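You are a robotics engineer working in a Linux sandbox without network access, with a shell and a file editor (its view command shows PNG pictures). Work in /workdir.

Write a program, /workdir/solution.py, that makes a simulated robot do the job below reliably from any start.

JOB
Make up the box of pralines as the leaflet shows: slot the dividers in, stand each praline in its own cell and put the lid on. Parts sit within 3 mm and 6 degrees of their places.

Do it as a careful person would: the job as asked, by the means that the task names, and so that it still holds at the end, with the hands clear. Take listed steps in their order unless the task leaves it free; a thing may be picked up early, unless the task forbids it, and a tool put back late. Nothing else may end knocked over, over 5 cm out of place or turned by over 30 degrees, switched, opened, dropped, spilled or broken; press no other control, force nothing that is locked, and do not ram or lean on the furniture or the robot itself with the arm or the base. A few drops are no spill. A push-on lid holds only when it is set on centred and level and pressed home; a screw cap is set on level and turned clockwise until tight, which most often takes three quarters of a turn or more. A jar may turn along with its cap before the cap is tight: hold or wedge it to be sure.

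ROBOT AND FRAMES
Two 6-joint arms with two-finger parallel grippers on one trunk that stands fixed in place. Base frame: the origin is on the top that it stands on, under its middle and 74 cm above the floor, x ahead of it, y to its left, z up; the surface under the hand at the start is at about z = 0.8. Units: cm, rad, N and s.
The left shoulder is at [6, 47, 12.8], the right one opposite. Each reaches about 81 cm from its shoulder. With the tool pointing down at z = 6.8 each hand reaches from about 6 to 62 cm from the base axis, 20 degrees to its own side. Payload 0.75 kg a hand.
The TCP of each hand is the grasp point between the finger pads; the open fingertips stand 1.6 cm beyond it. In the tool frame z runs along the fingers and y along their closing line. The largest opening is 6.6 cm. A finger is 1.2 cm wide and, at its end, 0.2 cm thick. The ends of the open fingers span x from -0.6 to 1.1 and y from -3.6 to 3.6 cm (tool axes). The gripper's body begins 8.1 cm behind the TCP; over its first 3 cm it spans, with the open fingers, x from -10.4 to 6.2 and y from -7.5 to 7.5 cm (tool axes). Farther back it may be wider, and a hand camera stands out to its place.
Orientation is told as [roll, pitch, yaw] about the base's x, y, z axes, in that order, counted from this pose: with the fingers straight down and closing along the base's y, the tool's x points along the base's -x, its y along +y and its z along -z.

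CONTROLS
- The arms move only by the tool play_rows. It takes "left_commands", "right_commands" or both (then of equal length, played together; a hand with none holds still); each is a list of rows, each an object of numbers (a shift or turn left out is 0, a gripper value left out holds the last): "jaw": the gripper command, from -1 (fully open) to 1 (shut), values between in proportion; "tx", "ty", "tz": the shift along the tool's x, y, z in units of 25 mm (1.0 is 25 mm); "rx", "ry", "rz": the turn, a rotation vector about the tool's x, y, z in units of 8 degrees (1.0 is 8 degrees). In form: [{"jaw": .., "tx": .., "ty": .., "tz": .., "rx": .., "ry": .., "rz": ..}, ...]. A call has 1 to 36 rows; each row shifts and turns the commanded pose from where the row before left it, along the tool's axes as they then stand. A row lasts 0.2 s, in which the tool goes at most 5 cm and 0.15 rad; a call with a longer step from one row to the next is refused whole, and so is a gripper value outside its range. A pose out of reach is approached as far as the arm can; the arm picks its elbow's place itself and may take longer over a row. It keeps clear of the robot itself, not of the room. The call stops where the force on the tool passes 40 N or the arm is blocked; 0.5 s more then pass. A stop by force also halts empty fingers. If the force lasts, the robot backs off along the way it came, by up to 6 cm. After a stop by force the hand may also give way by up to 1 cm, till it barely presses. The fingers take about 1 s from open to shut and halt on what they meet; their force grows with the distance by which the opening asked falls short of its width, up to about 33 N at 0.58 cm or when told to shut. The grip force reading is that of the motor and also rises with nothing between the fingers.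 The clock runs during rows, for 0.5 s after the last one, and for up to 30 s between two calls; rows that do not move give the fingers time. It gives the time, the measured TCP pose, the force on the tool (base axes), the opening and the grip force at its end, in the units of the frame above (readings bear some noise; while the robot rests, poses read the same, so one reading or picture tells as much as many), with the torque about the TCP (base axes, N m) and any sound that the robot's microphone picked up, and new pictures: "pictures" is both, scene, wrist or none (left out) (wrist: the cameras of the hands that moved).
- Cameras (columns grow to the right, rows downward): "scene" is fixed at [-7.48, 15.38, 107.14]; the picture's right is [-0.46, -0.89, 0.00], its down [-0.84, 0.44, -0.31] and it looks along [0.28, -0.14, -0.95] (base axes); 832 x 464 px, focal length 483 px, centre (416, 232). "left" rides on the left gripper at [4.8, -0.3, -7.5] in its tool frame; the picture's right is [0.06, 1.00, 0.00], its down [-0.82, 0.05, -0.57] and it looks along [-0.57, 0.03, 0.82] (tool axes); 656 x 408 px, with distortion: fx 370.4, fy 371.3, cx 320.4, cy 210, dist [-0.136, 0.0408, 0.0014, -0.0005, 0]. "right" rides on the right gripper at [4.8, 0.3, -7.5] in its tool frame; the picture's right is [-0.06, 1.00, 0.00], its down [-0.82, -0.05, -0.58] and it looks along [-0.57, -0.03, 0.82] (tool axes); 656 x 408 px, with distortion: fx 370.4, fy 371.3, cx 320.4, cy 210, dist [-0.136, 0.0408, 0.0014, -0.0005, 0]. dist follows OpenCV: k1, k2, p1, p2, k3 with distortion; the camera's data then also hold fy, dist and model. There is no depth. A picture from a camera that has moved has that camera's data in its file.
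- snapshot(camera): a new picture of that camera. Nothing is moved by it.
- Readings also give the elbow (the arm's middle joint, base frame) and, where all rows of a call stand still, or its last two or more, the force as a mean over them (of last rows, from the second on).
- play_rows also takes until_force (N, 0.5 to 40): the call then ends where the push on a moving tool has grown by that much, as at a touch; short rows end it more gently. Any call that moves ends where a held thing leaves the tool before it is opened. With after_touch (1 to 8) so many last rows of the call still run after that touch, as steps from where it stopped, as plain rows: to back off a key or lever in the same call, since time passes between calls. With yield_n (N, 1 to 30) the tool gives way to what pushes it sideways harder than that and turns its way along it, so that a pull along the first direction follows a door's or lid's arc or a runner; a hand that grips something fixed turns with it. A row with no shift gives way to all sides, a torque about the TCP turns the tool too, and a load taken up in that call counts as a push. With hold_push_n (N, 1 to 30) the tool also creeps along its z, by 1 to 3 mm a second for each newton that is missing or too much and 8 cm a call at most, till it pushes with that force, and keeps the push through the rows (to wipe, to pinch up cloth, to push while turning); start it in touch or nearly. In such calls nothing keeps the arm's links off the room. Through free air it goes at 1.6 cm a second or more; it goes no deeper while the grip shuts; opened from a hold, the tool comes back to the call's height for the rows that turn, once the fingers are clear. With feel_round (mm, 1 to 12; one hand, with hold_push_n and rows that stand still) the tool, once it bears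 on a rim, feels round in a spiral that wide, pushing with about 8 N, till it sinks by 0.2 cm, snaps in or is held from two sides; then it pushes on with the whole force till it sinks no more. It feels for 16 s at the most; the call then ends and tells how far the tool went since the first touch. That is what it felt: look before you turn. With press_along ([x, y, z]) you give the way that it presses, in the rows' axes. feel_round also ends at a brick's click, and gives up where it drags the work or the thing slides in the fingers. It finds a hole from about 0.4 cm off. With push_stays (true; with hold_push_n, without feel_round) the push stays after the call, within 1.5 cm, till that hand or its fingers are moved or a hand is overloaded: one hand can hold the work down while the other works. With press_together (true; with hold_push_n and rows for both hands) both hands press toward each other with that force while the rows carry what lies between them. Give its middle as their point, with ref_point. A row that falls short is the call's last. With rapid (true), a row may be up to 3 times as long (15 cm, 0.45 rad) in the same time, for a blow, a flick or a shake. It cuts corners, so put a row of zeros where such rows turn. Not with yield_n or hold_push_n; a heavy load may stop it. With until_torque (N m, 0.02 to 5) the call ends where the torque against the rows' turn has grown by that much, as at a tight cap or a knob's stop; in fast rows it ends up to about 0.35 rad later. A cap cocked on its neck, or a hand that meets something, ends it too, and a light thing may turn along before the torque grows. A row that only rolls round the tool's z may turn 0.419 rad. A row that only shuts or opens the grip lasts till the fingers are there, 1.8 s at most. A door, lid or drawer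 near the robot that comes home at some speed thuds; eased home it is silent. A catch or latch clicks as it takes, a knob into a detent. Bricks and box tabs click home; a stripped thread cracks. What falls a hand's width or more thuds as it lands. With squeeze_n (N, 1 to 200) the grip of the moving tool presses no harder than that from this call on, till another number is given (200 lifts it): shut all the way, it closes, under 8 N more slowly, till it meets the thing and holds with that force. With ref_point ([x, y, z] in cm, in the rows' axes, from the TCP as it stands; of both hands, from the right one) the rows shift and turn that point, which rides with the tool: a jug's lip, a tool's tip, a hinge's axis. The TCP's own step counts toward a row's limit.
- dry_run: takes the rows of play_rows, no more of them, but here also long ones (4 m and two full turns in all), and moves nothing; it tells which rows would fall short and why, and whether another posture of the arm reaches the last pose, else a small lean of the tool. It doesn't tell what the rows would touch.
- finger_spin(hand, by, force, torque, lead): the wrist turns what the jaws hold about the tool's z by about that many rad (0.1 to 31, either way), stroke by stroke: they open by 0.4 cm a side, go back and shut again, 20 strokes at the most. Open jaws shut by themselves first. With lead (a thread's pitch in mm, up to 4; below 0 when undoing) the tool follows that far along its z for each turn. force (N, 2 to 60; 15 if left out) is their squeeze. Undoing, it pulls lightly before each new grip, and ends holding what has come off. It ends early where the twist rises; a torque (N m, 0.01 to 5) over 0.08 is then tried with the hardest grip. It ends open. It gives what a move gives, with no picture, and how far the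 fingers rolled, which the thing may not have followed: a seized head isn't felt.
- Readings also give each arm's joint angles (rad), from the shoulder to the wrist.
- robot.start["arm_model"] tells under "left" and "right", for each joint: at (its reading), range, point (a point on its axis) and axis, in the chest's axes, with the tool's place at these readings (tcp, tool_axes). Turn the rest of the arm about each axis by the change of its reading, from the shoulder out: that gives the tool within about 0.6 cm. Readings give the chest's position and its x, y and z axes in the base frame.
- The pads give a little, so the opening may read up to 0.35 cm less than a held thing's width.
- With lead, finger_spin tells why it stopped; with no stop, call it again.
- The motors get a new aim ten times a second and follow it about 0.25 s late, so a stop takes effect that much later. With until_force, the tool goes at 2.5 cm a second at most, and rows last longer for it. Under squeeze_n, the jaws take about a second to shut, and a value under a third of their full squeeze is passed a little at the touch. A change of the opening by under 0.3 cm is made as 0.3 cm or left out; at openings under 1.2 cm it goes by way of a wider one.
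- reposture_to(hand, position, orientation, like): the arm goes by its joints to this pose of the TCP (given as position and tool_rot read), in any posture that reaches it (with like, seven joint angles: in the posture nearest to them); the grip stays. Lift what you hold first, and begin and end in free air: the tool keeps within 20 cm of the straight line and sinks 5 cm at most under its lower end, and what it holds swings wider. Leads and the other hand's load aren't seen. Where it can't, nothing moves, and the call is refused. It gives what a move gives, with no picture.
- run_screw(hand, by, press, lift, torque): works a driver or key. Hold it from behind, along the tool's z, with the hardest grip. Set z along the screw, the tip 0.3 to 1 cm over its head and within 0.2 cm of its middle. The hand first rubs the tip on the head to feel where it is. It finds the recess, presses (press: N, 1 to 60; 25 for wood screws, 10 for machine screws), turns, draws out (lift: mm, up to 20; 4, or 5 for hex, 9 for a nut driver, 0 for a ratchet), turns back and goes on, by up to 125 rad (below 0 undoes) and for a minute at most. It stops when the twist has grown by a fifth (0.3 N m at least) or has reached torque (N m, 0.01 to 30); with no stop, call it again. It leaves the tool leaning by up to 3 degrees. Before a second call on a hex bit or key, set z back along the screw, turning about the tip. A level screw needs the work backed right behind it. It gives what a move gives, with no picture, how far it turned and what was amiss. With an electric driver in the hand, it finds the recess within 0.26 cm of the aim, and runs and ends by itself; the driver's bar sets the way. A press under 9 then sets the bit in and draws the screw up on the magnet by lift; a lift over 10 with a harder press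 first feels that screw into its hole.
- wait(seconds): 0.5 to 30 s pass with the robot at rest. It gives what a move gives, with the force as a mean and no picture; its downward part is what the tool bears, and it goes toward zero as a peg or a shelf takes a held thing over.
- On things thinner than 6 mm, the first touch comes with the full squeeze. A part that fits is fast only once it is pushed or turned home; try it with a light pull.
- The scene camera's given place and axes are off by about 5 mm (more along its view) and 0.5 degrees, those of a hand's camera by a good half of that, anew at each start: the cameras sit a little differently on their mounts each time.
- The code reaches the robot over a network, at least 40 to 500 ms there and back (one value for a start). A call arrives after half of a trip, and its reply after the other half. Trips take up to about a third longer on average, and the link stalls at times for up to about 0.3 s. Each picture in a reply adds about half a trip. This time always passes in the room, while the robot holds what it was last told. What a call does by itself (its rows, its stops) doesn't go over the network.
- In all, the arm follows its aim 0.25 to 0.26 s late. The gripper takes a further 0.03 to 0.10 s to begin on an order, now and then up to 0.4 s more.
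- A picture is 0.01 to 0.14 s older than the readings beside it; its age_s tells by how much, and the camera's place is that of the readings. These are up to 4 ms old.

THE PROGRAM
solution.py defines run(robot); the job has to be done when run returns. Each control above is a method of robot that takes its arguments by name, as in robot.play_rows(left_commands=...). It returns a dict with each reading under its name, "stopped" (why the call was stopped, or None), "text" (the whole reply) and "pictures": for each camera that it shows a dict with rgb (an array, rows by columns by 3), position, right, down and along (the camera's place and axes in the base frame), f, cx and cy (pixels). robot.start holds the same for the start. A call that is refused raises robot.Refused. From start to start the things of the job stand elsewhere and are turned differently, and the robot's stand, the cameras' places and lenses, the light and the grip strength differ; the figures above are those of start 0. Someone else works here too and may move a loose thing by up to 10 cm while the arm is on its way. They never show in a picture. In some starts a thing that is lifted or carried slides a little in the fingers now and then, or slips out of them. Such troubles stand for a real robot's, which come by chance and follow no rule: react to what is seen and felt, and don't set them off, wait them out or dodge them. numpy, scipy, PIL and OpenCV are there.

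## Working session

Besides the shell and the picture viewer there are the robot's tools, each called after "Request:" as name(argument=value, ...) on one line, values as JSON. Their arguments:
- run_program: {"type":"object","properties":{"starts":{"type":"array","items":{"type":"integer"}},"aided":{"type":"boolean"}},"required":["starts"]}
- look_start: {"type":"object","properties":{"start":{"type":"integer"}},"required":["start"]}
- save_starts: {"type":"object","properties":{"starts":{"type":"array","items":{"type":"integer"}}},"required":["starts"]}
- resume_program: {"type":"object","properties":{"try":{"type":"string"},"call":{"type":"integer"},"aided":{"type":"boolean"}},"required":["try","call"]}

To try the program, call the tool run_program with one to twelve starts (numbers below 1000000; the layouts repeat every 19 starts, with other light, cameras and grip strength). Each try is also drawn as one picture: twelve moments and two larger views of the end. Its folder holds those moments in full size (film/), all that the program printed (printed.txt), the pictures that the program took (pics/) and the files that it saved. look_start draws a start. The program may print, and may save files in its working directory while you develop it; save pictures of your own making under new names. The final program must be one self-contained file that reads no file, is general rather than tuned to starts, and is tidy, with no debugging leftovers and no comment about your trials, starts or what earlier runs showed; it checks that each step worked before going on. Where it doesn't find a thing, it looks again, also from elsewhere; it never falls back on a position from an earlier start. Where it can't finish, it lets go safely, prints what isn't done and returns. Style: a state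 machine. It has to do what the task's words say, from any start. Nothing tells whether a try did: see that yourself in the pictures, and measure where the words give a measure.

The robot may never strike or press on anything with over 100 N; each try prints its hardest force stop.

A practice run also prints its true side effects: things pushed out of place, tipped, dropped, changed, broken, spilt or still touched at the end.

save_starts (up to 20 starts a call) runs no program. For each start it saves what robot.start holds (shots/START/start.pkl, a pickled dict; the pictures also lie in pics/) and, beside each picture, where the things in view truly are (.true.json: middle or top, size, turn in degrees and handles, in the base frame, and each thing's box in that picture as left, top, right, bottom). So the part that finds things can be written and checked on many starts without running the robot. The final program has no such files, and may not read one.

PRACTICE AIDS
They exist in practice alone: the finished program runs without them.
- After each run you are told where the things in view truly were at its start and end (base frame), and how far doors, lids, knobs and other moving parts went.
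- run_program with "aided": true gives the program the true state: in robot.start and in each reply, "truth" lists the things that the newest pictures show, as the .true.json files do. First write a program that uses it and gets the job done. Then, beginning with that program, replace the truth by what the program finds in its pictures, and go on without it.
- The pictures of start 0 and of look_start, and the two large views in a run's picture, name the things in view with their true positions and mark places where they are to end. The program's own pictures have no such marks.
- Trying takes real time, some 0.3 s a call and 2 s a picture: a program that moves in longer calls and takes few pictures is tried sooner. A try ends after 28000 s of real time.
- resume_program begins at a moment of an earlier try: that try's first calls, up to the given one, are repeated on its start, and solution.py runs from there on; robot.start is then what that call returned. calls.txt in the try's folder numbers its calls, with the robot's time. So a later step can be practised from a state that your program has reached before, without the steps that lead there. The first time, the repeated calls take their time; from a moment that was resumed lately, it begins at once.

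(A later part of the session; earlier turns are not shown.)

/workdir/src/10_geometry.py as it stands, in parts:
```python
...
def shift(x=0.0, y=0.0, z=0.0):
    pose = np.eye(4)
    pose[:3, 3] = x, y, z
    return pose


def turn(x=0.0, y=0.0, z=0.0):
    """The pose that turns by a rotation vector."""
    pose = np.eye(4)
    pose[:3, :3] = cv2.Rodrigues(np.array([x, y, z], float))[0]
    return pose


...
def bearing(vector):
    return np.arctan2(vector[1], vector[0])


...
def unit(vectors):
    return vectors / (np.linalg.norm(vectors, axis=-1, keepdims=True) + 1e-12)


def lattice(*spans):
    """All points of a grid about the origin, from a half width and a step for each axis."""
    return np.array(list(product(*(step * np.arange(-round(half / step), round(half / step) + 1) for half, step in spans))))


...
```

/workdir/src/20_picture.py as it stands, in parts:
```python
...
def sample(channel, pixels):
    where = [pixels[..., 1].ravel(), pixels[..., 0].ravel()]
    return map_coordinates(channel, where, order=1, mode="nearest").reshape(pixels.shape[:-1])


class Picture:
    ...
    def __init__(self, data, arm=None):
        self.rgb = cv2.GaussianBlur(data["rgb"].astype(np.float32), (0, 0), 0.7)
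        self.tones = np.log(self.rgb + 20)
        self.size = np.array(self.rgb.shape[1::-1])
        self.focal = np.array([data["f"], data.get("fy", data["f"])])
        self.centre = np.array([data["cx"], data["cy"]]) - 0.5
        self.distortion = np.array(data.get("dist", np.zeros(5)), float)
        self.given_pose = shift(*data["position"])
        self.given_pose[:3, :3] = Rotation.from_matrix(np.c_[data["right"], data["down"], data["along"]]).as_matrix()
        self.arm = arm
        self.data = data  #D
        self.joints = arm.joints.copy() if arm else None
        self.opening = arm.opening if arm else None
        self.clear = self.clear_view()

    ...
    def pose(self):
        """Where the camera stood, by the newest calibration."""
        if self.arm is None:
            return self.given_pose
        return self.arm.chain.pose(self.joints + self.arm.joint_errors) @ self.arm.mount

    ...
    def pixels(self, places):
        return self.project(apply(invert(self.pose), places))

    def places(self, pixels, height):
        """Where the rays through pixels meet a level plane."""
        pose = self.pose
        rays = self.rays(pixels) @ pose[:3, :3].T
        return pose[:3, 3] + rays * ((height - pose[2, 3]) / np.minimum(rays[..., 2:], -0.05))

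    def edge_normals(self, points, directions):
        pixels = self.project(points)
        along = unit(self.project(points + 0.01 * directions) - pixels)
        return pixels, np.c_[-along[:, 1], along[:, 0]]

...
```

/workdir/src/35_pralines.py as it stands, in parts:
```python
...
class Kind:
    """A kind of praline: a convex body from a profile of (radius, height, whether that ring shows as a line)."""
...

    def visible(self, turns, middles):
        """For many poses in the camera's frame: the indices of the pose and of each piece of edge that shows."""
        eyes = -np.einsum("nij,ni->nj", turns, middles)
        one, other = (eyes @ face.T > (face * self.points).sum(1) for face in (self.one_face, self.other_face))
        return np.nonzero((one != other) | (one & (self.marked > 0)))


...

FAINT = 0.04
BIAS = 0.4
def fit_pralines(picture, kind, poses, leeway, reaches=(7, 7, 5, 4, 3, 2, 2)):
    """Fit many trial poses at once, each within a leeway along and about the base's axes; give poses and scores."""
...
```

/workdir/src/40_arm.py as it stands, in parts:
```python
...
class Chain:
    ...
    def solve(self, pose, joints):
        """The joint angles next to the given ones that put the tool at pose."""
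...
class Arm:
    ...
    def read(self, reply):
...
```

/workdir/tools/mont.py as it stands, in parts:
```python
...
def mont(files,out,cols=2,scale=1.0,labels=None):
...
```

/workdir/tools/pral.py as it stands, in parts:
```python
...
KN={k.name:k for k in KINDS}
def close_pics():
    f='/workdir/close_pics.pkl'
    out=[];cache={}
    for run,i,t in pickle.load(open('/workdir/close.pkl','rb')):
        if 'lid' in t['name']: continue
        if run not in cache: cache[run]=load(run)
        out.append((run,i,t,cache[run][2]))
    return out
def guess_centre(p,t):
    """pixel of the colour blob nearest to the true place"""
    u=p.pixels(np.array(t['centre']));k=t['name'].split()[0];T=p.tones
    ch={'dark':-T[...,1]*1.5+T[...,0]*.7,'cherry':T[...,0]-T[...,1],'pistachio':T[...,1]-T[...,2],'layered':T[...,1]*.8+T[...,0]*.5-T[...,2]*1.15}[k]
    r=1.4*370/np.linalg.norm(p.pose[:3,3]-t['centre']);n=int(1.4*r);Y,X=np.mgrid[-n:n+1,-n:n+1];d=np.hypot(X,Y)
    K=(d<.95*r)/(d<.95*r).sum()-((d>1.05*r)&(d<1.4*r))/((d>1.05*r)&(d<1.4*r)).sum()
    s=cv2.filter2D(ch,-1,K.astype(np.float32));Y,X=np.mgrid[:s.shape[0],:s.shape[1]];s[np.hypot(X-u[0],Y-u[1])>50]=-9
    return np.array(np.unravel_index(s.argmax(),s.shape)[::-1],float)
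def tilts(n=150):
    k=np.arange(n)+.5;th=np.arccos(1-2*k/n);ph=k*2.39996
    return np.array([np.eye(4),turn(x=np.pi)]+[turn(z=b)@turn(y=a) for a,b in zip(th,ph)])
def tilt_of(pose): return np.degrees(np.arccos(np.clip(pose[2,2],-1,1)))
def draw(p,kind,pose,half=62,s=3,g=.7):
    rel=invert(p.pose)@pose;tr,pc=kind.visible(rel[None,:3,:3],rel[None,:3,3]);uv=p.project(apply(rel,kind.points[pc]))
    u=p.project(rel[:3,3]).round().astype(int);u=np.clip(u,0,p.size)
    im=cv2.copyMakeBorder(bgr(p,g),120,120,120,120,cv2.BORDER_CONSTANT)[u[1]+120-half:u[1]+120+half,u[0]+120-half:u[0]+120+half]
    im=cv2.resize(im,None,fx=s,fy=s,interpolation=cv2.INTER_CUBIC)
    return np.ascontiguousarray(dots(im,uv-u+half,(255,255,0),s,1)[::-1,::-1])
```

View /workdir/v/k_dark.png

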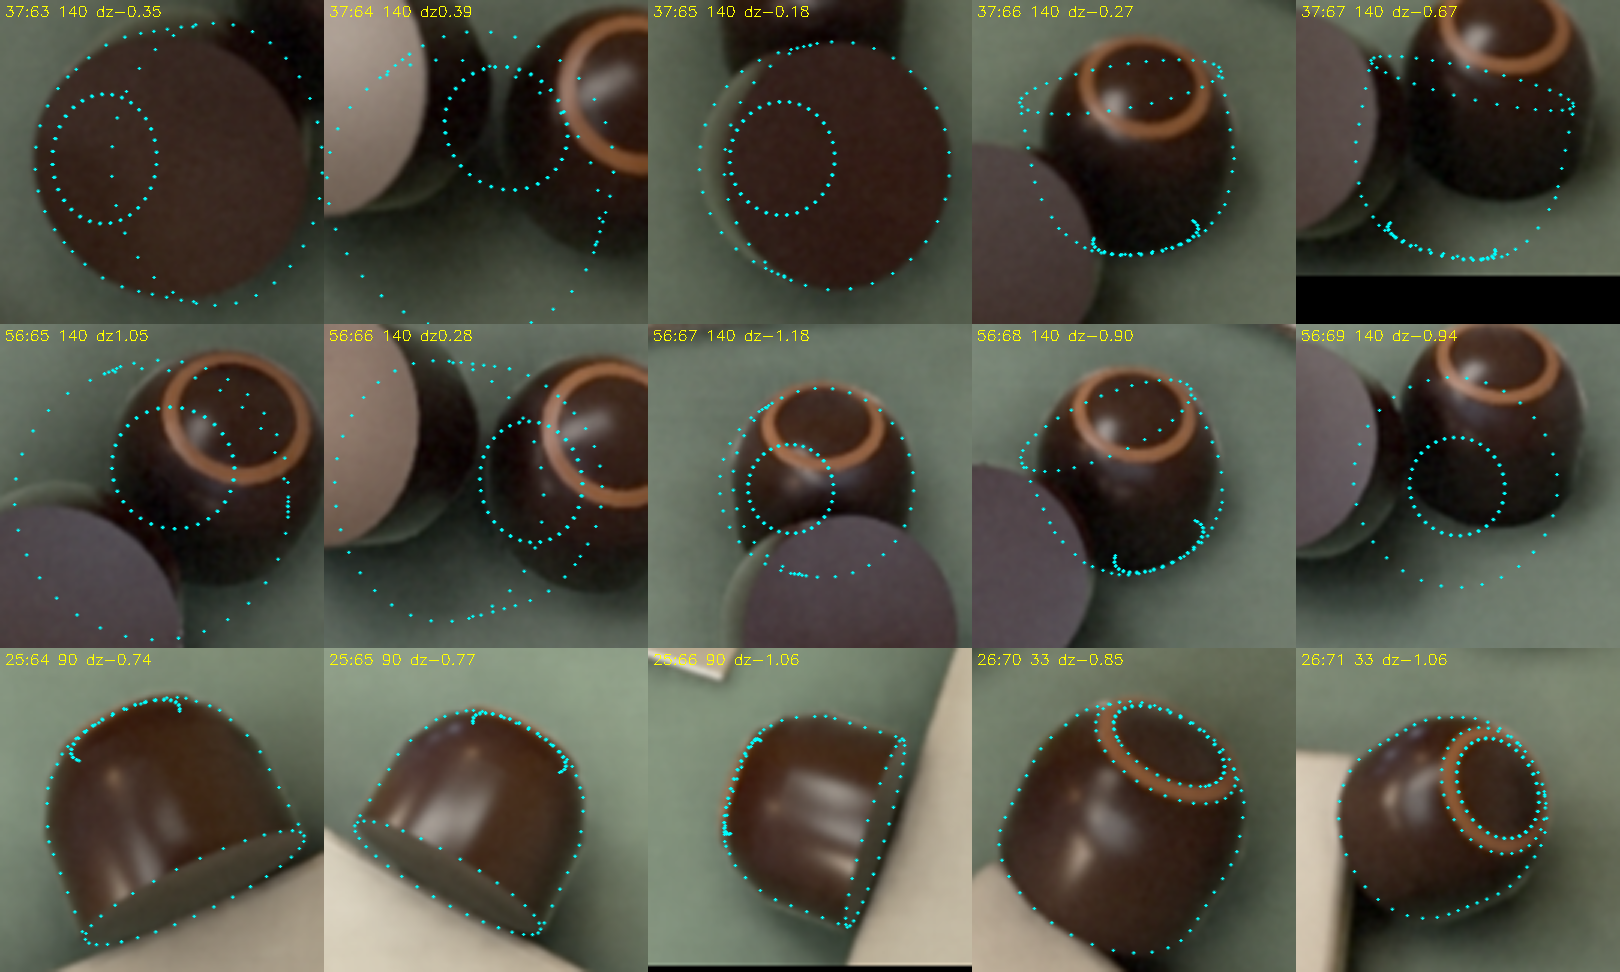

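View /workdir/v/k_cherry.png

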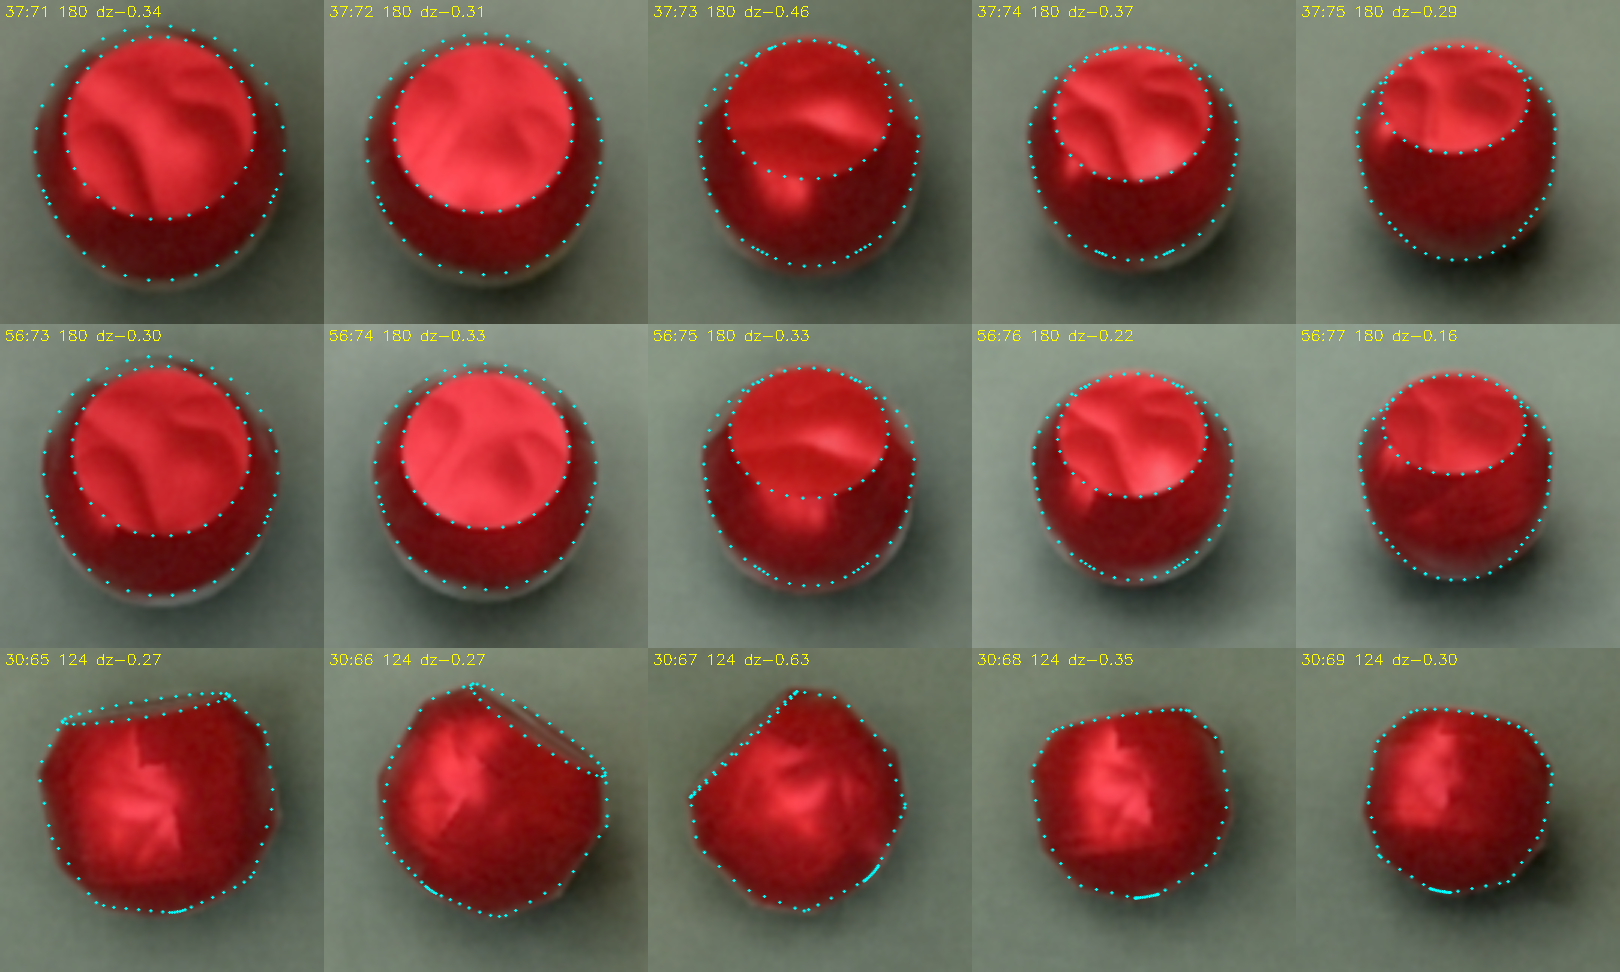

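```bash
cd /workdir && grep -h "locate" runs/017_start30/printed.txt | head -24; cat > t26.py <<'E'
exec(open('tools/pral.py').read())
KN['dark']=Kind('dark',32,[(1.45,0,1),(1.45,1.3,0),(1.25,1.85,0),(.98,2.15,1),(.77,2.24,1),(.76,2.25,0)])
KN['cherry']=Kind('cherry',32,[(1.03,0,1),(1.4,.55,0),(1.36,1.37,0),(.95,2.1,0),(.3,2.5,0)])
G={}
for run,i,t,get in close_pics():
    p=get(i,True);c=p.places(guess_centre(p,t),t['centre'][2]);kind=KN[t['name'].split()[0]]
    R=np.array([turn(z=a)@turn(y=np.radians(t['tilt'])) for a in (np.arange(0,6.28,.2) if t['tilt']%180 else [np.radians(t['yaw'])])])
    ray=unit(c-p.pose[:3,3]);offs=lattice((.3,.3),(.3,.3),(.6,.6));st=np.array([shift(*(c+o*[1,1,0]+o[2]*ray))@r for r in R for o in offs])
    P,S=fit_pralines(p,kind,st,(1,1,.5,.03,.03,.03));b=P[S.argmax()]
    G.setdefault((run,kind.name,tuple(t['centre']),t['tilt']),[]).append((p.pose[:3,3],b[:3,3]))
for k,v in G.items():
    if len(v)<3: continue
    A=np.zeros((3,3));B=np.zeros(3)
    for o,c in v:
        d=unit(c-o);M=np.eye(3)-np.outer(d,d);A+=M;B+=M@o
    x=np.linalg.solve(A,B);res=[np.linalg.norm(np.cross(x-o,unit(c-o))) for o,c in v]
    print(k[0][-2:],k[1],k[2],k[3],'tri',x-k[2],'res',np.array(res),'size dz',np.array([c[2]-k[2][2] for o,c in v]))
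E
python t26.py
```

```text
  locate rack 28 0.9 121 [ 0.79 -1.11  0.04]
  locate box 29 0.93 84 [0.19 0.64 1.28]
  locate box 30 0.82 155 [-0.71  0.67 -0.92]
  locate box 31 0.81 154 [-0.25  1.41 -0.61]
  locate rack 32 0.89 108 [ 0.94 -0.92 -0.1 ]
  locate box 33 0.96 120 [0.95 0.78 1.48]
  locate box 34 0.73 188 [-0.34  1.47 -0.55]
  locate box 35 0.66 170 [-0.18  1.61 -0.63]
  locate rack 36 0.85 75 [ 0.79 -0.36 -0.09]
  locate box 37 0.95 240 [-0.29  0.8   1.49]
  locate box 38 0.96 274 [-1.94  0.76 -1.43]
  locate box 39 0.93 164 [-0.47  0.31  1.57]
  locate box 40 0.95 236 [-1.29  1.12  1.71]
  locate box 41 0.96 275 [-2.01  0.46 -1.02]
  locate box 42 0.84 151 [-1.09  0.02  1.71]
  locate box 43 0.64 182 [-2.04  0.62 -0.89]
  locate rack 44 0.75 47 [ 0.95 -0.2  -0.35]
  locate box 45 0.95 275 [-1.35  0.87  1.19]
  locate box 46 0.97 311 [-2.06  0.46 -1.06]
  locate box 47 0.93 210 [-1.28  0.24  1.23]
  locate box 48 0.83 266 [-2.18  0.53 -1.02]
  locate rack 49 0.64 29 [ 0.66 -0.2  -0.3 ]
  locate box 50 0.94 303 [-1.57  1.06  0.86]
  locate box 51 0.96 338 [-2.14  0.28 -1.28]
25 layered (17.9, -31.1, 2.6) 0 tri [-0.37 -0.11 -0.3 ] res [0.09 0.07 0.06] size dz [-0.28 -0.47 -0.59]
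25 pistachio (33.3, -25.8, 1.4) 90 tri [-0.47 -0.16  0.  ] res [0.03 0.01 0.02] size dz [-0.31 -0.16 -0.3 ]
25 dark (17.4, -15.1, 1.4) 90 tri [-0.37 -0.4   0.16] res [0.   0.01 0.01] size dz [-0.73 -0.77 -1.03]
20 layered (1.8, -23.1, 1.2) 0 tri [-0.43 -0.63 -0.05] res [0.07 0.08 0.05] size dz [-0.41 -0.58 -0.6 ]
20 pistachio (6.8, -16.7, 1.2) 180 tri [-0.57 -0.78  0.04] res [0.06 0.05 0.07] size dz [-0.57 -0.58 -0.62]
22 cherry (42.5, -7.6, 1.5) 25 tri [0.58 0.25 0.17] res [0.14 0.08 0.13] size dz [-0.15 -0.28 -0.21]
22 layered (18.9, 2.7, 1.2) 0 tri [ 0.68  0.27 -0.09] res [0.02 0.03 0.04] size dz [-0.3 -0.3 -0.3]
26 dark (42.6, -7.5, 1.7) 33 tri [ 0.24  0.62 -0.  ] res [0.02 0.01 0.01] size dz [-0.8  -1.06 -0.75]
26 layered (22.5, -3.4, 1.2) 0 tri [ 0.29  0.47 -0.03] res [0.04 0.04 0.01] size dz [-0.15 -0.19 -0.17]
26 layered (42.3, 8.5, 1.2) 0 tri [ 0.16  0.74 -0.04] res [0.09 0.01 0.08] size dz [-0.52 -0.28 -0.2 ]
36 layered (34.5, -30.1, 2.6) 0 tri [0.45 0.11 0.04] res [0.03 0.03 0.06] size dz [-0.28 -0.35 -0.49]
30 cherry (31.5, -36.2, 1.3) 0 tri [0.84 0.44 0.33] res [0.04 0.03 0.06] size dz [-0.17 -0.22 -0.17]
30 cherry (45.9, -32.3, 1.3) 0 tri [0.75 0.83 0.15] res [0.04 0.03 0.06] size dz [-0.36 -0.36  0.23]
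30 layered (15.3, -29.1, 1.2) 0 tri [0.64 0.05 0.23] res [0.03 0.01 0.03] size dz [-0.06 -0.13 -0.04]
30 cherry (47.0, -21.4, 1.4) 124 tri [0.45 0.77 0.06] res [0.11 0.05 0.18 0.2  0.07] size dz [-0.38 -0.03 -0.22  1.03 -0.24]
30 layered (47.1, -11.3, 1.2) 0 tri [ 0.17  0.81 -0.06] res [0.02 0.02 0.03] size dz [-0.36 -0.38 -0.31]
30 cherry (49.7, 3.9, 1.3) 0 tri [-0.25  0.75  0.11] res [0.02 0.04 0.03] size dz [-0.25 -0.5  -0.19]
37 cherry (44.3, -34.7, 1.3) 0 tri [-0.07 -0.45  0.24] res [0.02 0.01 0.01] size dz [-0.43  0.15 -0.35]
37 cherry (47.2, -25.0, 1.3) 0 tri [-0.07 -0.42  0.26] res [0.04 0.03 0.03] size dz [-0.35 -0.36 -0.32]
37 layered (29.9, -24.7, 2.6) 0 tri [-0.11 -0.29  0.24] res [0.03 0.02 0.01] size dz [-0.24 -0.29 -0.09]
37 dark (44.5, -15.1, 1.2) 140 tri [ 1.25 -0.97 -0.76] res [1.66 0.45 0.72 1.24 0.79] size dz [-0.91  0.4  -0.07 -1.   -0.3 ]
37 layered (36.1, -14.0, 2.6) 0 tri [-0.03 -0.27  0.01] res [0.03 0.03 0.  ] size dz [-0.42 -0.42 -0.33]
37 cherry (17.0, -4.4, 1.3) 180 tri [ 0.01 -0.09  0.07] res [0.02 0.06 0.04 0.04 0.03] size dz [-0.3  -0.28 -0.47 -0.35 -0.36]
37 cherry (19.7, 4.5, 1.3) 0 tri [-0.11 -0.05  0.16] res [0.03 0.02 0.02] size dz [-0.53 -0.48 -0.46]
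56 cherry (44.3, -34.7, 1.3) 0 tri [-0.03 -0.34  0.27] res [0.03 0.02 0.03] size dz [-0.45 -0.35 -0.29]
56 cherry (47.2, -25.0, 1.3) 0 tri [-0.02 -0.33  0.2 ] res [0.04 0.03 0.03] size dz [-0.31 -0.35 -0.33]
56 layered (29.9, -24.7, 2.6) 0 tri [-0.05 -0.17  0.16] res [0.04 0.03 0.02] size dz [-0.22 -0.17 -0.05]
56 dark (44.5, -15.1, 1.2) 140 tri [ 1.44 -1.26  1.07] res [0.21 0.9  0.76 0.64 0.59] size dz [-0.28  0.63 -1.41 -0.33  0.44]
56 layered (36.1, -14.0, 2.6) 0 tri [-0.02 -0.16 -0.  ] res [0.02 0.05 0.03] size dz [-0.41 -0.35 -0.32]
56 cherry (17.0, -4.4, 1.3) 180 tri [-0.01  0.02  0.02] res [0.01 0.06 0.04 0.02 0.07] size dz [-0.28 -0.29 -0.37 -0.26 -0.18]
56 cherry (19.7, 4.5, 1.3) 0 tri [-0.12  0.01  0.14] res [0.03 0.02 0.02] size dz [-0.58 -0.57 -0.51]
```

```bash
cd /workdir && sed -i 's/self.tones = np.log(self.rgb + 20)/self.tones = np.sqrt(self.rgb + 5)/' src/20_picture.py && sed -i 's/^FAINT = 0.04/FAINT = 0.22/' src/35_pralines.py && cat > t25.py <<'E'
exec(open('tools/pral.py').read())
name=sys.argv[1]
data=[]
for run,i,t,get in close_pics():
    if t['name'].split()[0]!=name: continue
    if t['tilt']==0 and name=='cherry' and i%3: continue
    if t['tilt']==0 and name in('dark','layered') and i%2: continue
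    p=get(i,True);z=t['centre'][2]+(.05 if t['tilt']%180 else 0)
    c=p.places(guess_centre(p,t),z)
    if t['tilt']==140: c=np.array(t['centre'])+[0,-.3,0]
    data.append([p,t,c,None,run,i])
prof={'dark':[(1.37,0,1),(1.37,1.22,0),(1.18,1.75,0),(.93,2.03,1),(.73,2.11,1),(.5,2.15,0)],
'cherry':[(1.0,0,1),(1.36,.55,0),(1.32,1.33,0),(.92,2.03,0),(.33,2.42,0)],
'pistachio':[(1.17,0,1),(1.36,0.25,0),(1.36,1.95,1),(1.07,2.24,1)],
'layered':[(1.165,0,1),(1.165,0.85,1),(1.165,1.41,1),(1.165,2.24,1)]}[name]
prof=np.array(prof,float);sides=4 if name=='layered' else 32
moves=[]
for a in range(len(prof)):
    for b in (0,1):
        if (a,b)==(0,1) or (name=='layered' and b==0):continue
        m=np.zeros(prof.shape);m[a,b]=1;moves.append(m)
moves+=[prof*[1,0,0]/1.4,prof*[0,1,0]/2.3,prof*[1,1,0]/2]
def init(kind):
    for d in data:
        p,t,c=d[:3]
        R=np.array([turn(z=a)@turn(y=np.radians(t['tilt'])) for a in (np.arange(0,6.28,.15) if t['tilt']%180 else [np.radians(t['yaw'])])])
        offs=lattice((.3,.3),(.3,.3),(0,1));st=np.array([shift(*(c+o))@r for r in R for o in offs])
        P,S=fit_pralines(p,kind,st,(1,1,.01,.02,.02,.02));d[3]=P[S.argmax()];d[3][:3,3]=p.places(p.pixels(d[3][:3,3]),c[2])
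def total(prof):
    kind=Kind(name,sides,prof);s=0
    for p,t,c,pose,*_ in data: s+=fit_pralines(p,kind,pose[None],(1,1,.03,.01,.01,.02),(3,3))[1][0]*(3 if t['tilt']%180 else 1)
    return s
for step in(.06,.1,.04,.02,.05,.015):
    init(Kind(name,sides,prof));best=total(prof)
    for _ in range(2):
      for m in moves:
        for sg in(1,-1):
            while True:
                q=prof+sg*step*m
                v=total(q) if q[:,0].min()>0 and (np.diff(q[:,1])>0).all() else -9
                if v>best:best,prof=v,q
                else:break
    print(step,round(best,1),prof.round(2).tolist(),flush=True)
kind=Kind(name,sides,prof);init(kind)
ims=[];labs=[]
for p,t,c,pose,run,i in sorted(data,key=lambda d:-(d[1]['tilt']%180))[:15]:
    P,S=fit_pralines(p,kind,pose[None],(1,1,.3,.02,.02,.02),(3,3,2,2))
    ims.append(draw(p,kind,P[0],54));labs.append(f"{run[-2:]}:{i} {t['tilt']} dz{P[0][2,3]-t['centre'][2]:.2f} {S[0]:.1f}")
mont(ims[:10],f'v/k_{name}.png',cols=5,scale=1,labels=labs[:10])
E
(python t25.py dark > o1; python t25.py pistachio >o3) & (python t25.py cherry > o2; python t25.py layered > o4); wait; for f in o1 o2 o3 o4; do tail -2 $f; done; python -c "
import cv2,numpy as np
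cv2.imwrite('v/a.png',np.vstack([cv2.imread('v/k_dark.png'),cv2.imread('v/k_cherry.png')[:324]]))"
```

```text
0.05 199.2 [[1.37, 0.0, 1.0], [1.37, 1.23, 0.0], [1.18, 1.78, 0.0], [0.91, 2.08, 1.0], [0.73, 2.17, 1.0], [0.46, 2.27, 0.0]]
0.015 199.2 [[1.37, 0.0, 1.0], [1.37, 1.23, 0.0], [1.18, 1.78, 0.0], [0.91, 2.08, 1.0], [0.73, 2.17, 1.0], [0.46, 2.27, 0.0]]
0.05 117.8 [[1.0, 0.0, 1.0], [1.36, 0.55, 0.0], [1.32, 1.43, 0.0], [0.94, 2.15, 0.0], [0.21, 2.42, 0.0]]
0.015 119.0 [[1.0, 0.0, 1.0], [1.38, 0.6, 0.0], [1.32, 1.43, 0.0], [0.94, 2.15, 0.0], [0.23, 2.42, 0.0]]
0.05 162.1 [[1.17, 0.0, 1.0], [1.36, 0.25, 0.0], [1.4, 1.95, 1.0], [1.09, 2.24, 1.0]]
0.015 169.8 [[1.17, 0.0, 1.0], [1.38, 0.3, 0.0], [1.39, 1.96, 1.0], [1.09, 2.25, 1.0]]
0.05 171.5 [[1.16, 0.0, 1.0], [1.16, 0.84, 1.0], [1.16, 1.42, 1.0], [1.16, 2.28, 1.0]]
0.015 171.5 [[1.16, 0.0, 1.0], [1.16, 0.84, 1.0], [1.16, 1.42, 1.0], [1.16, 2.28, 1.0]]
```

View /workdir/v/a.png

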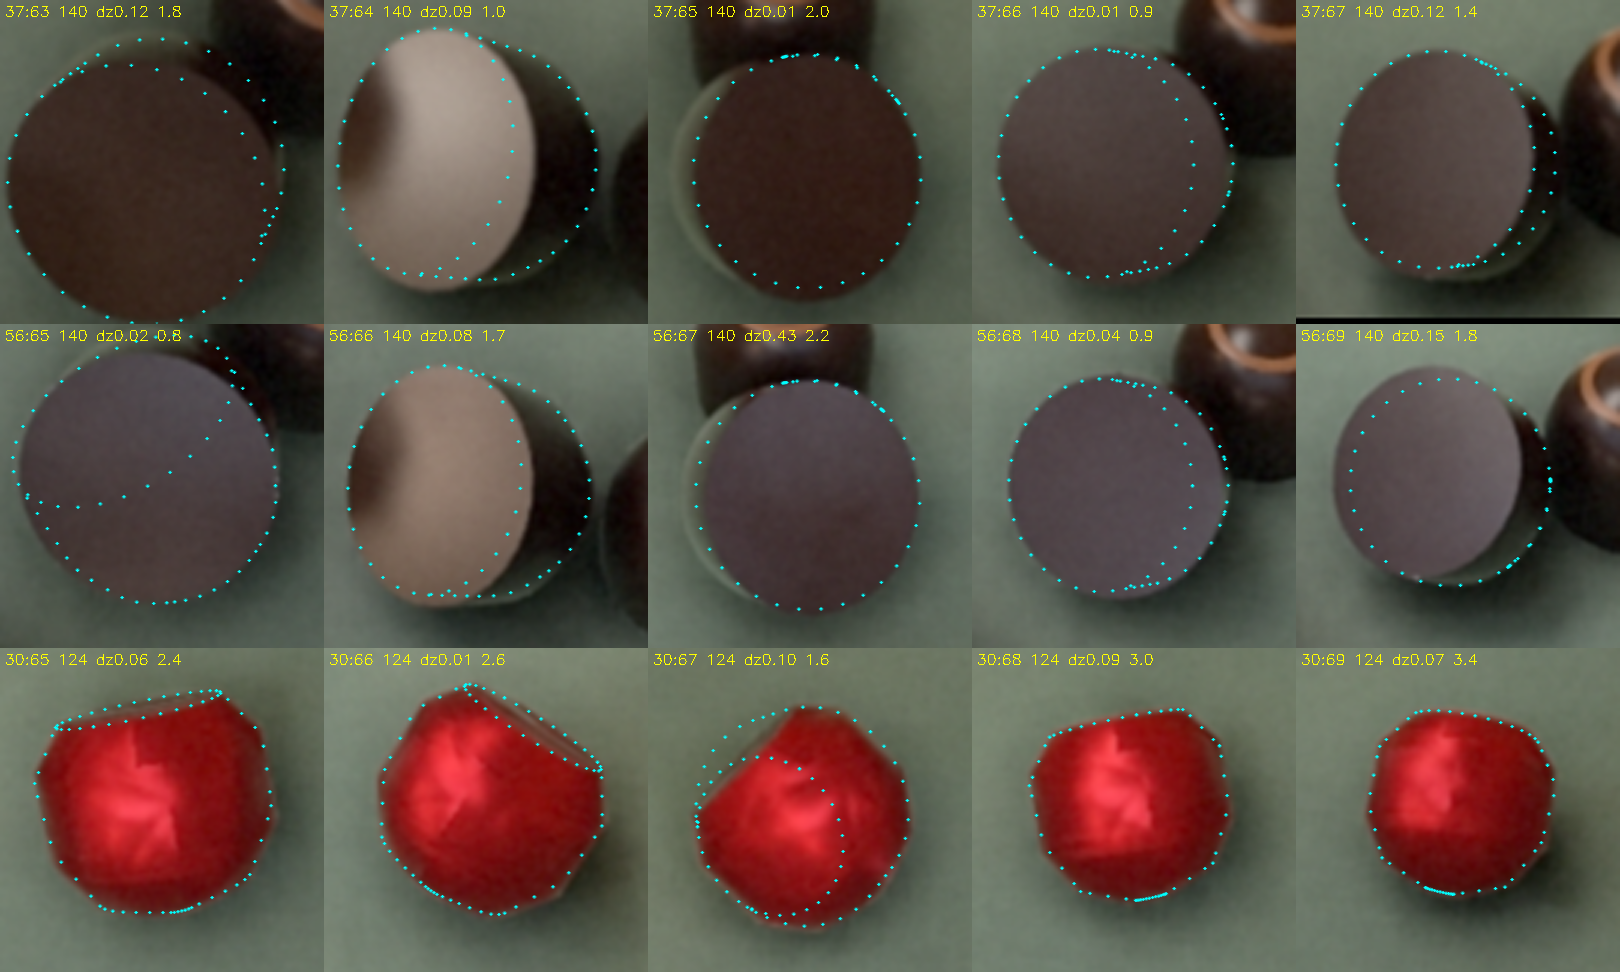

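```bash
cd /workdir && python - <<'E'
p='/workdir/src/35_pralines.py';s=open(p).read()
a=s.index('    def visible(self');
s=s[:a]+'''    def visible(self, poses, eye):
        """For many poses: the indices of the pose and of each piece of edge that shows from a place."""
        eyes = np.einsum("nij,ni->nj", poses[:, :3, :3], eye - poses[:, :3, 3])
        one, other = (eyes @ face.T > (face * self.points).sum(1) for face in (self.one_face, self.other_face))
        return np.nonzero((one != other) | (one & (self.marked > 0)))


DARK = Kind("dark", 32, [(1.39, 0, 1), (1.38, 1.25, 0), (1.18, 1.79, 0), (0.92, 2.09, 1), (0.73, 2.18, 1), (0.46, 2.27, 0)])
CHERRY = Kind("cherry", 32, [(1.0, 0, 1), (1.38, 0.58, 0), (1.33, 1.4, 0), (0.92, 2.12, 0), (0.3, 2.44, 0)])
PISTACHIO = Kind("pistachio", 32, [(1.17, 0, 1), (1.38, 0.27, 0), (1.38, 1.96, 1), (1.09, 2.25, 1)])
LAYERED = Kind("layered", 4, [(1.17, 0, 1), (1.17, 0.85, 1), (1.17, 1.43, 1), (1.17, 2.28, 1)])
KINDS = [DARK, CHERRY, PISTACHIO, LAYERED]


def colour_steps(picture, pixels, normals, reach):
    """The offset of the nearest clear step in colour along each normal, and how clear it is (0 to 1)."""
    steps = np.arange(-reach - 2, reach + 2.1, dtype=np.float32)
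    where = pixels.astype(np.float32)[:, None] + steps[:, None] * normals.astype(np.float32)[:, None]
    profile = np.concatenate([cv2.remap(picture.tones, part, None, cv2.INTER_LINEAR, borderMode=cv2.BORDER_REPLICATE)
                              for part in np.array_split(where, len(where) // 30000 + 1)])
    change = profile[:, 2:] - profile[:, :-2]
    rise = np.sqrt(np.einsum("nsc,nsc->ns", change, change))
    before, peak, after = rise[:, :-2], rise[:, 1:-1], rise[:, 2:]
    clarity = (peak >= after) * (peak > before) * np.maximum(peak - NOISE, 0) / (peak + FAINT)
    best = np.arange(len(pixels)), (clarity * np.exp(-0.5 * (steps[2:-2] / reach) ** 2)).argmax(1)
    vertex = 0.5 * (before[best] - after[best]) / np.minimum(before[best] - 2 * peak[best] + after[best], -1e-6)
    return steps[2:-2][best[1]] + np.clip(vertex, -0.5, 0.5), clarity[best]


NOISE, FAINT, BIAS, SIGMA = 0.06, 0.25, 0.3, 0.9


def fit_pralines(pictures, kind, poses, leeway, reaches):
    """Fit many trial poses at once, each within a leeway along and about the base's axes; give poses and scores."""
    poses, count = poses.copy(), len(pictures)
    prior = np.diag(np.r_[leeway, np.full(3 * count, 0.07)] ** -2)
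    moved = np.zeros((len(poses), len(prior)))
    for reach in reaches:
        views = []
        for k, picture in enumerate(pictures):
            camera, own = picture.pose, slice(6 + 3 * k, 9 + 3 * k)
            trial, piece = kind.visible(poses, camera[:3, 3])
            arms, steps = (np.einsum("nij,nj->ni", poses[trial, :3, :3], part[piece]) for part in (kind.points, kind.steps))
            rays = arms + poses[trial, :3, 3] + moved[trial, own] - camera[:3, 3]
            seen = rays @ camera[:3, :3]
            pixels, normals = picture.edge_normals(seen, steps @ camera[:3, :3])
            across = np.cross(unit(rays), steps)
            jacobian = np.zeros((len(trial), len(prior)))
            jacobian[:, :3] = jacobian[:, own] = unit(across) * picture.focal[0] / seen[:, 2:]
            jacobian[:, 3:6] = np.cross(arms, jacobian[:, :3])
            length = np.linalg.norm(across, axis=1) * sample(picture.clear, pixels)
            views.append((trial, jacobian, length, *colour_steps(picture, pixels, normals, reach)))
        jacobian, length, misses, clarity = (by_trial([view[0] for view in views], parts) for parts in list(zip(*views))[1:])
        left = misses
        for _ in range(2):
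            weighted = (jacobian * (4 * length * clarity / (1 + (left / (0.35 * reach)) ** 2))[..., None]).swapaxes(1, 2)
            change = np.linalg.solve(weighted @ jacobian + prior, weighted @ misses[..., None] - (moved @ prior)[..., None])
            left = misses - (jacobian @ change)[..., 0]
        moved += change[..., 0]
        poses[:, :3, :3] = Rotation.from_rotvec(change[:, 3:6, 0]).as_matrix() @ poses[:, :3, :3]
        poses[:, :3, 3] += change[:, :3, 0]
    return poses, (length * (clarity * np.exp(-0.5 * (left / SIGMA) ** 2) - BIAS)).sum(1) / count


def by_trial(trials, parts):
    """Rows of values sorted into one line for each trial, filled up with zeros."""
    tables = []
    for trial, part in zip(trials, parts):
        column = np.arange(len(trial)) - np.searchsorted(trial, trial)
        tables.append(np.zeros((trial[-1] + 1, column.max() + 1) + part.shape[1:]))
        tables[-1][trial, column] = part
    return np.concatenate(tables, 1)
'''
open(p,'w').write(s)
p='/workdir/tools/pral.py';s=open(p).read()
s=s.replace("kind.visible(rel[None,:3,:3],rel[None,:3,3])","kind.visible(pose[None],p.pose[:3,3])")
s+='''
def groups():
    G={}
    for run,i,t,get in close_pics(): G.setdefault((run,t['name'].split()[0],tuple(t['centre']),t['tilt']),[]).append((i,t,get))
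    return G
'''
open(p,'w').write(s)
E
cat > t27.py <<'E'
exec(open('tools/pral.py').read())
import itertools
ims=[];labs=[]
for (run,name,c,tilt),v in groups().items():
    if not tilt and (name!='cherry' or len(v)<3): continue
    kind=KN[name];pics=[get(i,True) for i,t,get in v];t=v[0][1]
    c0=np.median([p.places(guess_centre(p,t),c[2]) for p in pics],0) if tilt!=140 else np.array(c)+[0,-.3,0]
    for sel in ([0,1,2],[1,2],[2,3,4]):
        if max(sel)>=len(pics):continue
        ps=[pics[k] for k in sel];t0=time.time()
        P,S=fit_pralines(ps,kind,shift(*c0)@tilts(150),(1,1,.3,.1,.1,.1),(8,8,6,4,3,2))
        top=np.argsort(-S)[:40];P,S=fit_pralines(ps,kind,P[top],(1,1,.3,.1,.1,.1),(5,4,3,2,2))
        b=S.argmax();far=P[:,:3,2]@P[b,:3,2]<np.cos(.6);r=np.where(far,S,-9).argmax()
        print(run[-2:],name,tilt,sel,'->',round(tilt_of(P[b])),round(np.degrees(bearing(P[b,:3,2]))),S[b].round(2),'rival',round(tilt_of(P[r])),np.where(far,S,-9).max().round(2),P[b][:3,3]-c,round(time.time()-t0,2))
        if tilt and sel==[0,1,2]:
            for p in ps: ims.append(draw(p,kind,P[b],54,2));labs.append(f"{run[-2:]} {tilt} {tilt_of(P[b]):.0f}")
mont(ims,'v/a.png',cols=6,scale=1,labels=labs)
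E
python t27.py
```

```text
25 pistachio 90 [0, 1, 2] -> 90 1 6.3 rival 101 3.94 [-0.48 -0.17  0.01] 0.28
25 pistachio 90 [1, 2] -> 90 1 6.23 rival 87 4.25 [-0.49 -0.16  0.04] 0.17
25 dark 90 [0, 1, 2] -> 92 90 5.88 rival 167 2.13 [-0.33 -0.31 -0.08] 0.27
25 dark 90 [1, 2] -> 93 90 6.12 rival 169 2.12 [-0.32 -0.32 -0.08] 0.18
20 pistachio 180 [0, 1, 2] -> 179 96 5.72 rival 4 3.2 [-0.55 -0.75 -0.02] 0.28
20 pistachio 180 [1, 2] -> 179 109 5.84 rival 4 3.39 [-0.53 -0.75 -0.07] 0.17
22 cherry 25 [0, 1, 2] -> 71 -176 3.22 rival 150 3.18 [ 0.51  0.32 -0.12] 0.2
22 cherry 25 [1, 2] -> 38 -149 3.69 rival 150 3.63 [0.55 0.24 0.03] 0.13
26 dark 33 [0, 1, 2] -> 35 1 7.66 rival 113 2.74 [ 0.31  0.66 -0.14] 0.28
26 dark 33 [1, 2] -> 35 1 7.53 rival 135 2.88 [ 0.31  0.65 -0.11] 0.18
30 cherry 0 [0, 1, 2] -> 172 -162 4.35 rival 150 3.95 [ 0.85  0.44 -0.34] 0.2
30 cherry 0 [1, 2] -> 178 -102 4.16 rival 130 3.84 [ 0.87  0.44 -0.31] 0.13
30 cherry 0 [0, 1, 2] -> 176 -132 4.19 rival 14 4.01 [ 0.78  0.8  -0.44] 0.2
30 cherry 0 [1, 2] -> 178 -92 4.23 rival 129 4.05 [ 0.78  0.81 -0.43] 0.13
30 cherry 124 [0, 1, 2] -> 124 -140 3.36 rival 167 2.8 [0.43 0.85 0.05] 0.2
30 cherry 124 [1, 2] -> 124 -140 3.45 rival 167 2.86 [0.43 0.84 0.05] 0.13
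30 cherry 124 [2, 3, 4] -> 120 -142 3.69 rival 104 2.74 [ 0.44  0.82 -0.06] 0.2
30 cherry 0 [0, 1, 2] -> 179 126 3.97 rival 137 3.48 [-0.26  0.79 -0.35] 0.2
30 cherry 0 [1, 2] -> 179 116 4.02 rival 123 3.7 [-0.25  0.82 -0.33] 0.13
37 cherry 0 [0, 1, 2] -> 22 -158 4.08 rival 174 3.95 [-0.11 -0.48  0.04] 0.2
37 cherry 0 [1, 2] -> 173 70 4.03 rival 20 3.76 [-0.02 -0.42 -0.46] 0.13
37 cherry 0 [0, 1, 2] -> 19 -142 3.66 rival 33 3.56 [-0.08 -0.47 -0.  ] 0.2
37 cherry 0 [1, 2] -> 59 141 3.71 rival 38 3.61 [-0.15 -0.29 -0.19] 0.13
37 dark 140 [0, 1, 2] -> 142 20 5.19 rival 72 1.29 [-0.1  -0.44  0.34] 0.28
37 dark 140 [1, 2] -> 143 20 5.59 rival 63 1.67 [-0.12 -0.43  0.32] 0.18
37 dark 140 [2, 3, 4] -> 142 21 5.66 rival 91 2.04 [-0.17 -0.52  0.44] 0.28
37 cherry 180 [0, 1, 2] -> 179 106 6.15 rival 39 2.97 [ 0.02 -0.05 -0.04] 0.2
37 cherry 180 [1, 2] -> 179 109 5.93 rival 114 2.95 [ 0.01 -0.04 -0.03] 0.13
37 cherry 180 [2, 3, 4] -> 180 135 5.12 rival 41 2.93 [ 0.05 -0.04 -0.03] 0.2
37 cherry 0 [0, 1, 2] -> 13 171 3.87 rival 176 3.65 [-0.14 -0.13 -0.15] 0.2
37 cherry 0 [1, 2] -> 13 171 4.08 rival 44 3.84 [-0.16 -0.11 -0.11] 0.13
56 cherry 0 [0, 1, 2] -> 172 -138 4.16 rival 22 4.08 [-0.01 -0.37 -0.42] 0.2
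56 cherry 0 [1, 2] -> 172 -129 4.34 rival 143 4.14 [-0.03 -0.37 -0.36] 0.13
56 cherry 0 [0, 1, 2] -> 23 -173 3.89 rival 33 3.85 [-0.08 -0.34 -0.03] 0.2
56 cherry 0 [1, 2] -> 55 146 3.99 rival 143 3.9 [-0.14 -0.2  -0.16] 0.13
56 dark 140 [0, 1, 2] -> 142 20 5.03 rival 59 1.97 [-0.11 -0.36  0.33] 0.28
56 dark 140 [1, 2] -> 143 19 4.99 rival 61 2.69 [-0.13 -0.34  0.31] 0.18
56 dark 140 [2, 3, 4] -> 142 20 5.3 rival 147 1.75 [-0.18 -0.43  0.42] 0.28
56 cherry 180 [0, 1, 2] -> 179 94 6.39 rival 39 2.87 [-0.03  0.04 -0.02] 0.2
56 cherry 180 [1, 2] -> 179 103 6.09 rival 41 3.18 [-0.05  0.03 -0.02] 0.13
56 cherry 180 [2, 3, 4] -> 180 -40 5.29 rival 116 3.14 [0.01 0.01 0.04] 0.2
56 cherry 0 [0, 1, 2] -> 20 164 4.16 rival 31 3.73 [-0.17 -0.05 -0.21] 0.21
56 cherry 0 [1, 2] -> 19 168 4.04 rival 129 3.81 [-0.18 -0.05 -0.19] 0.13
```

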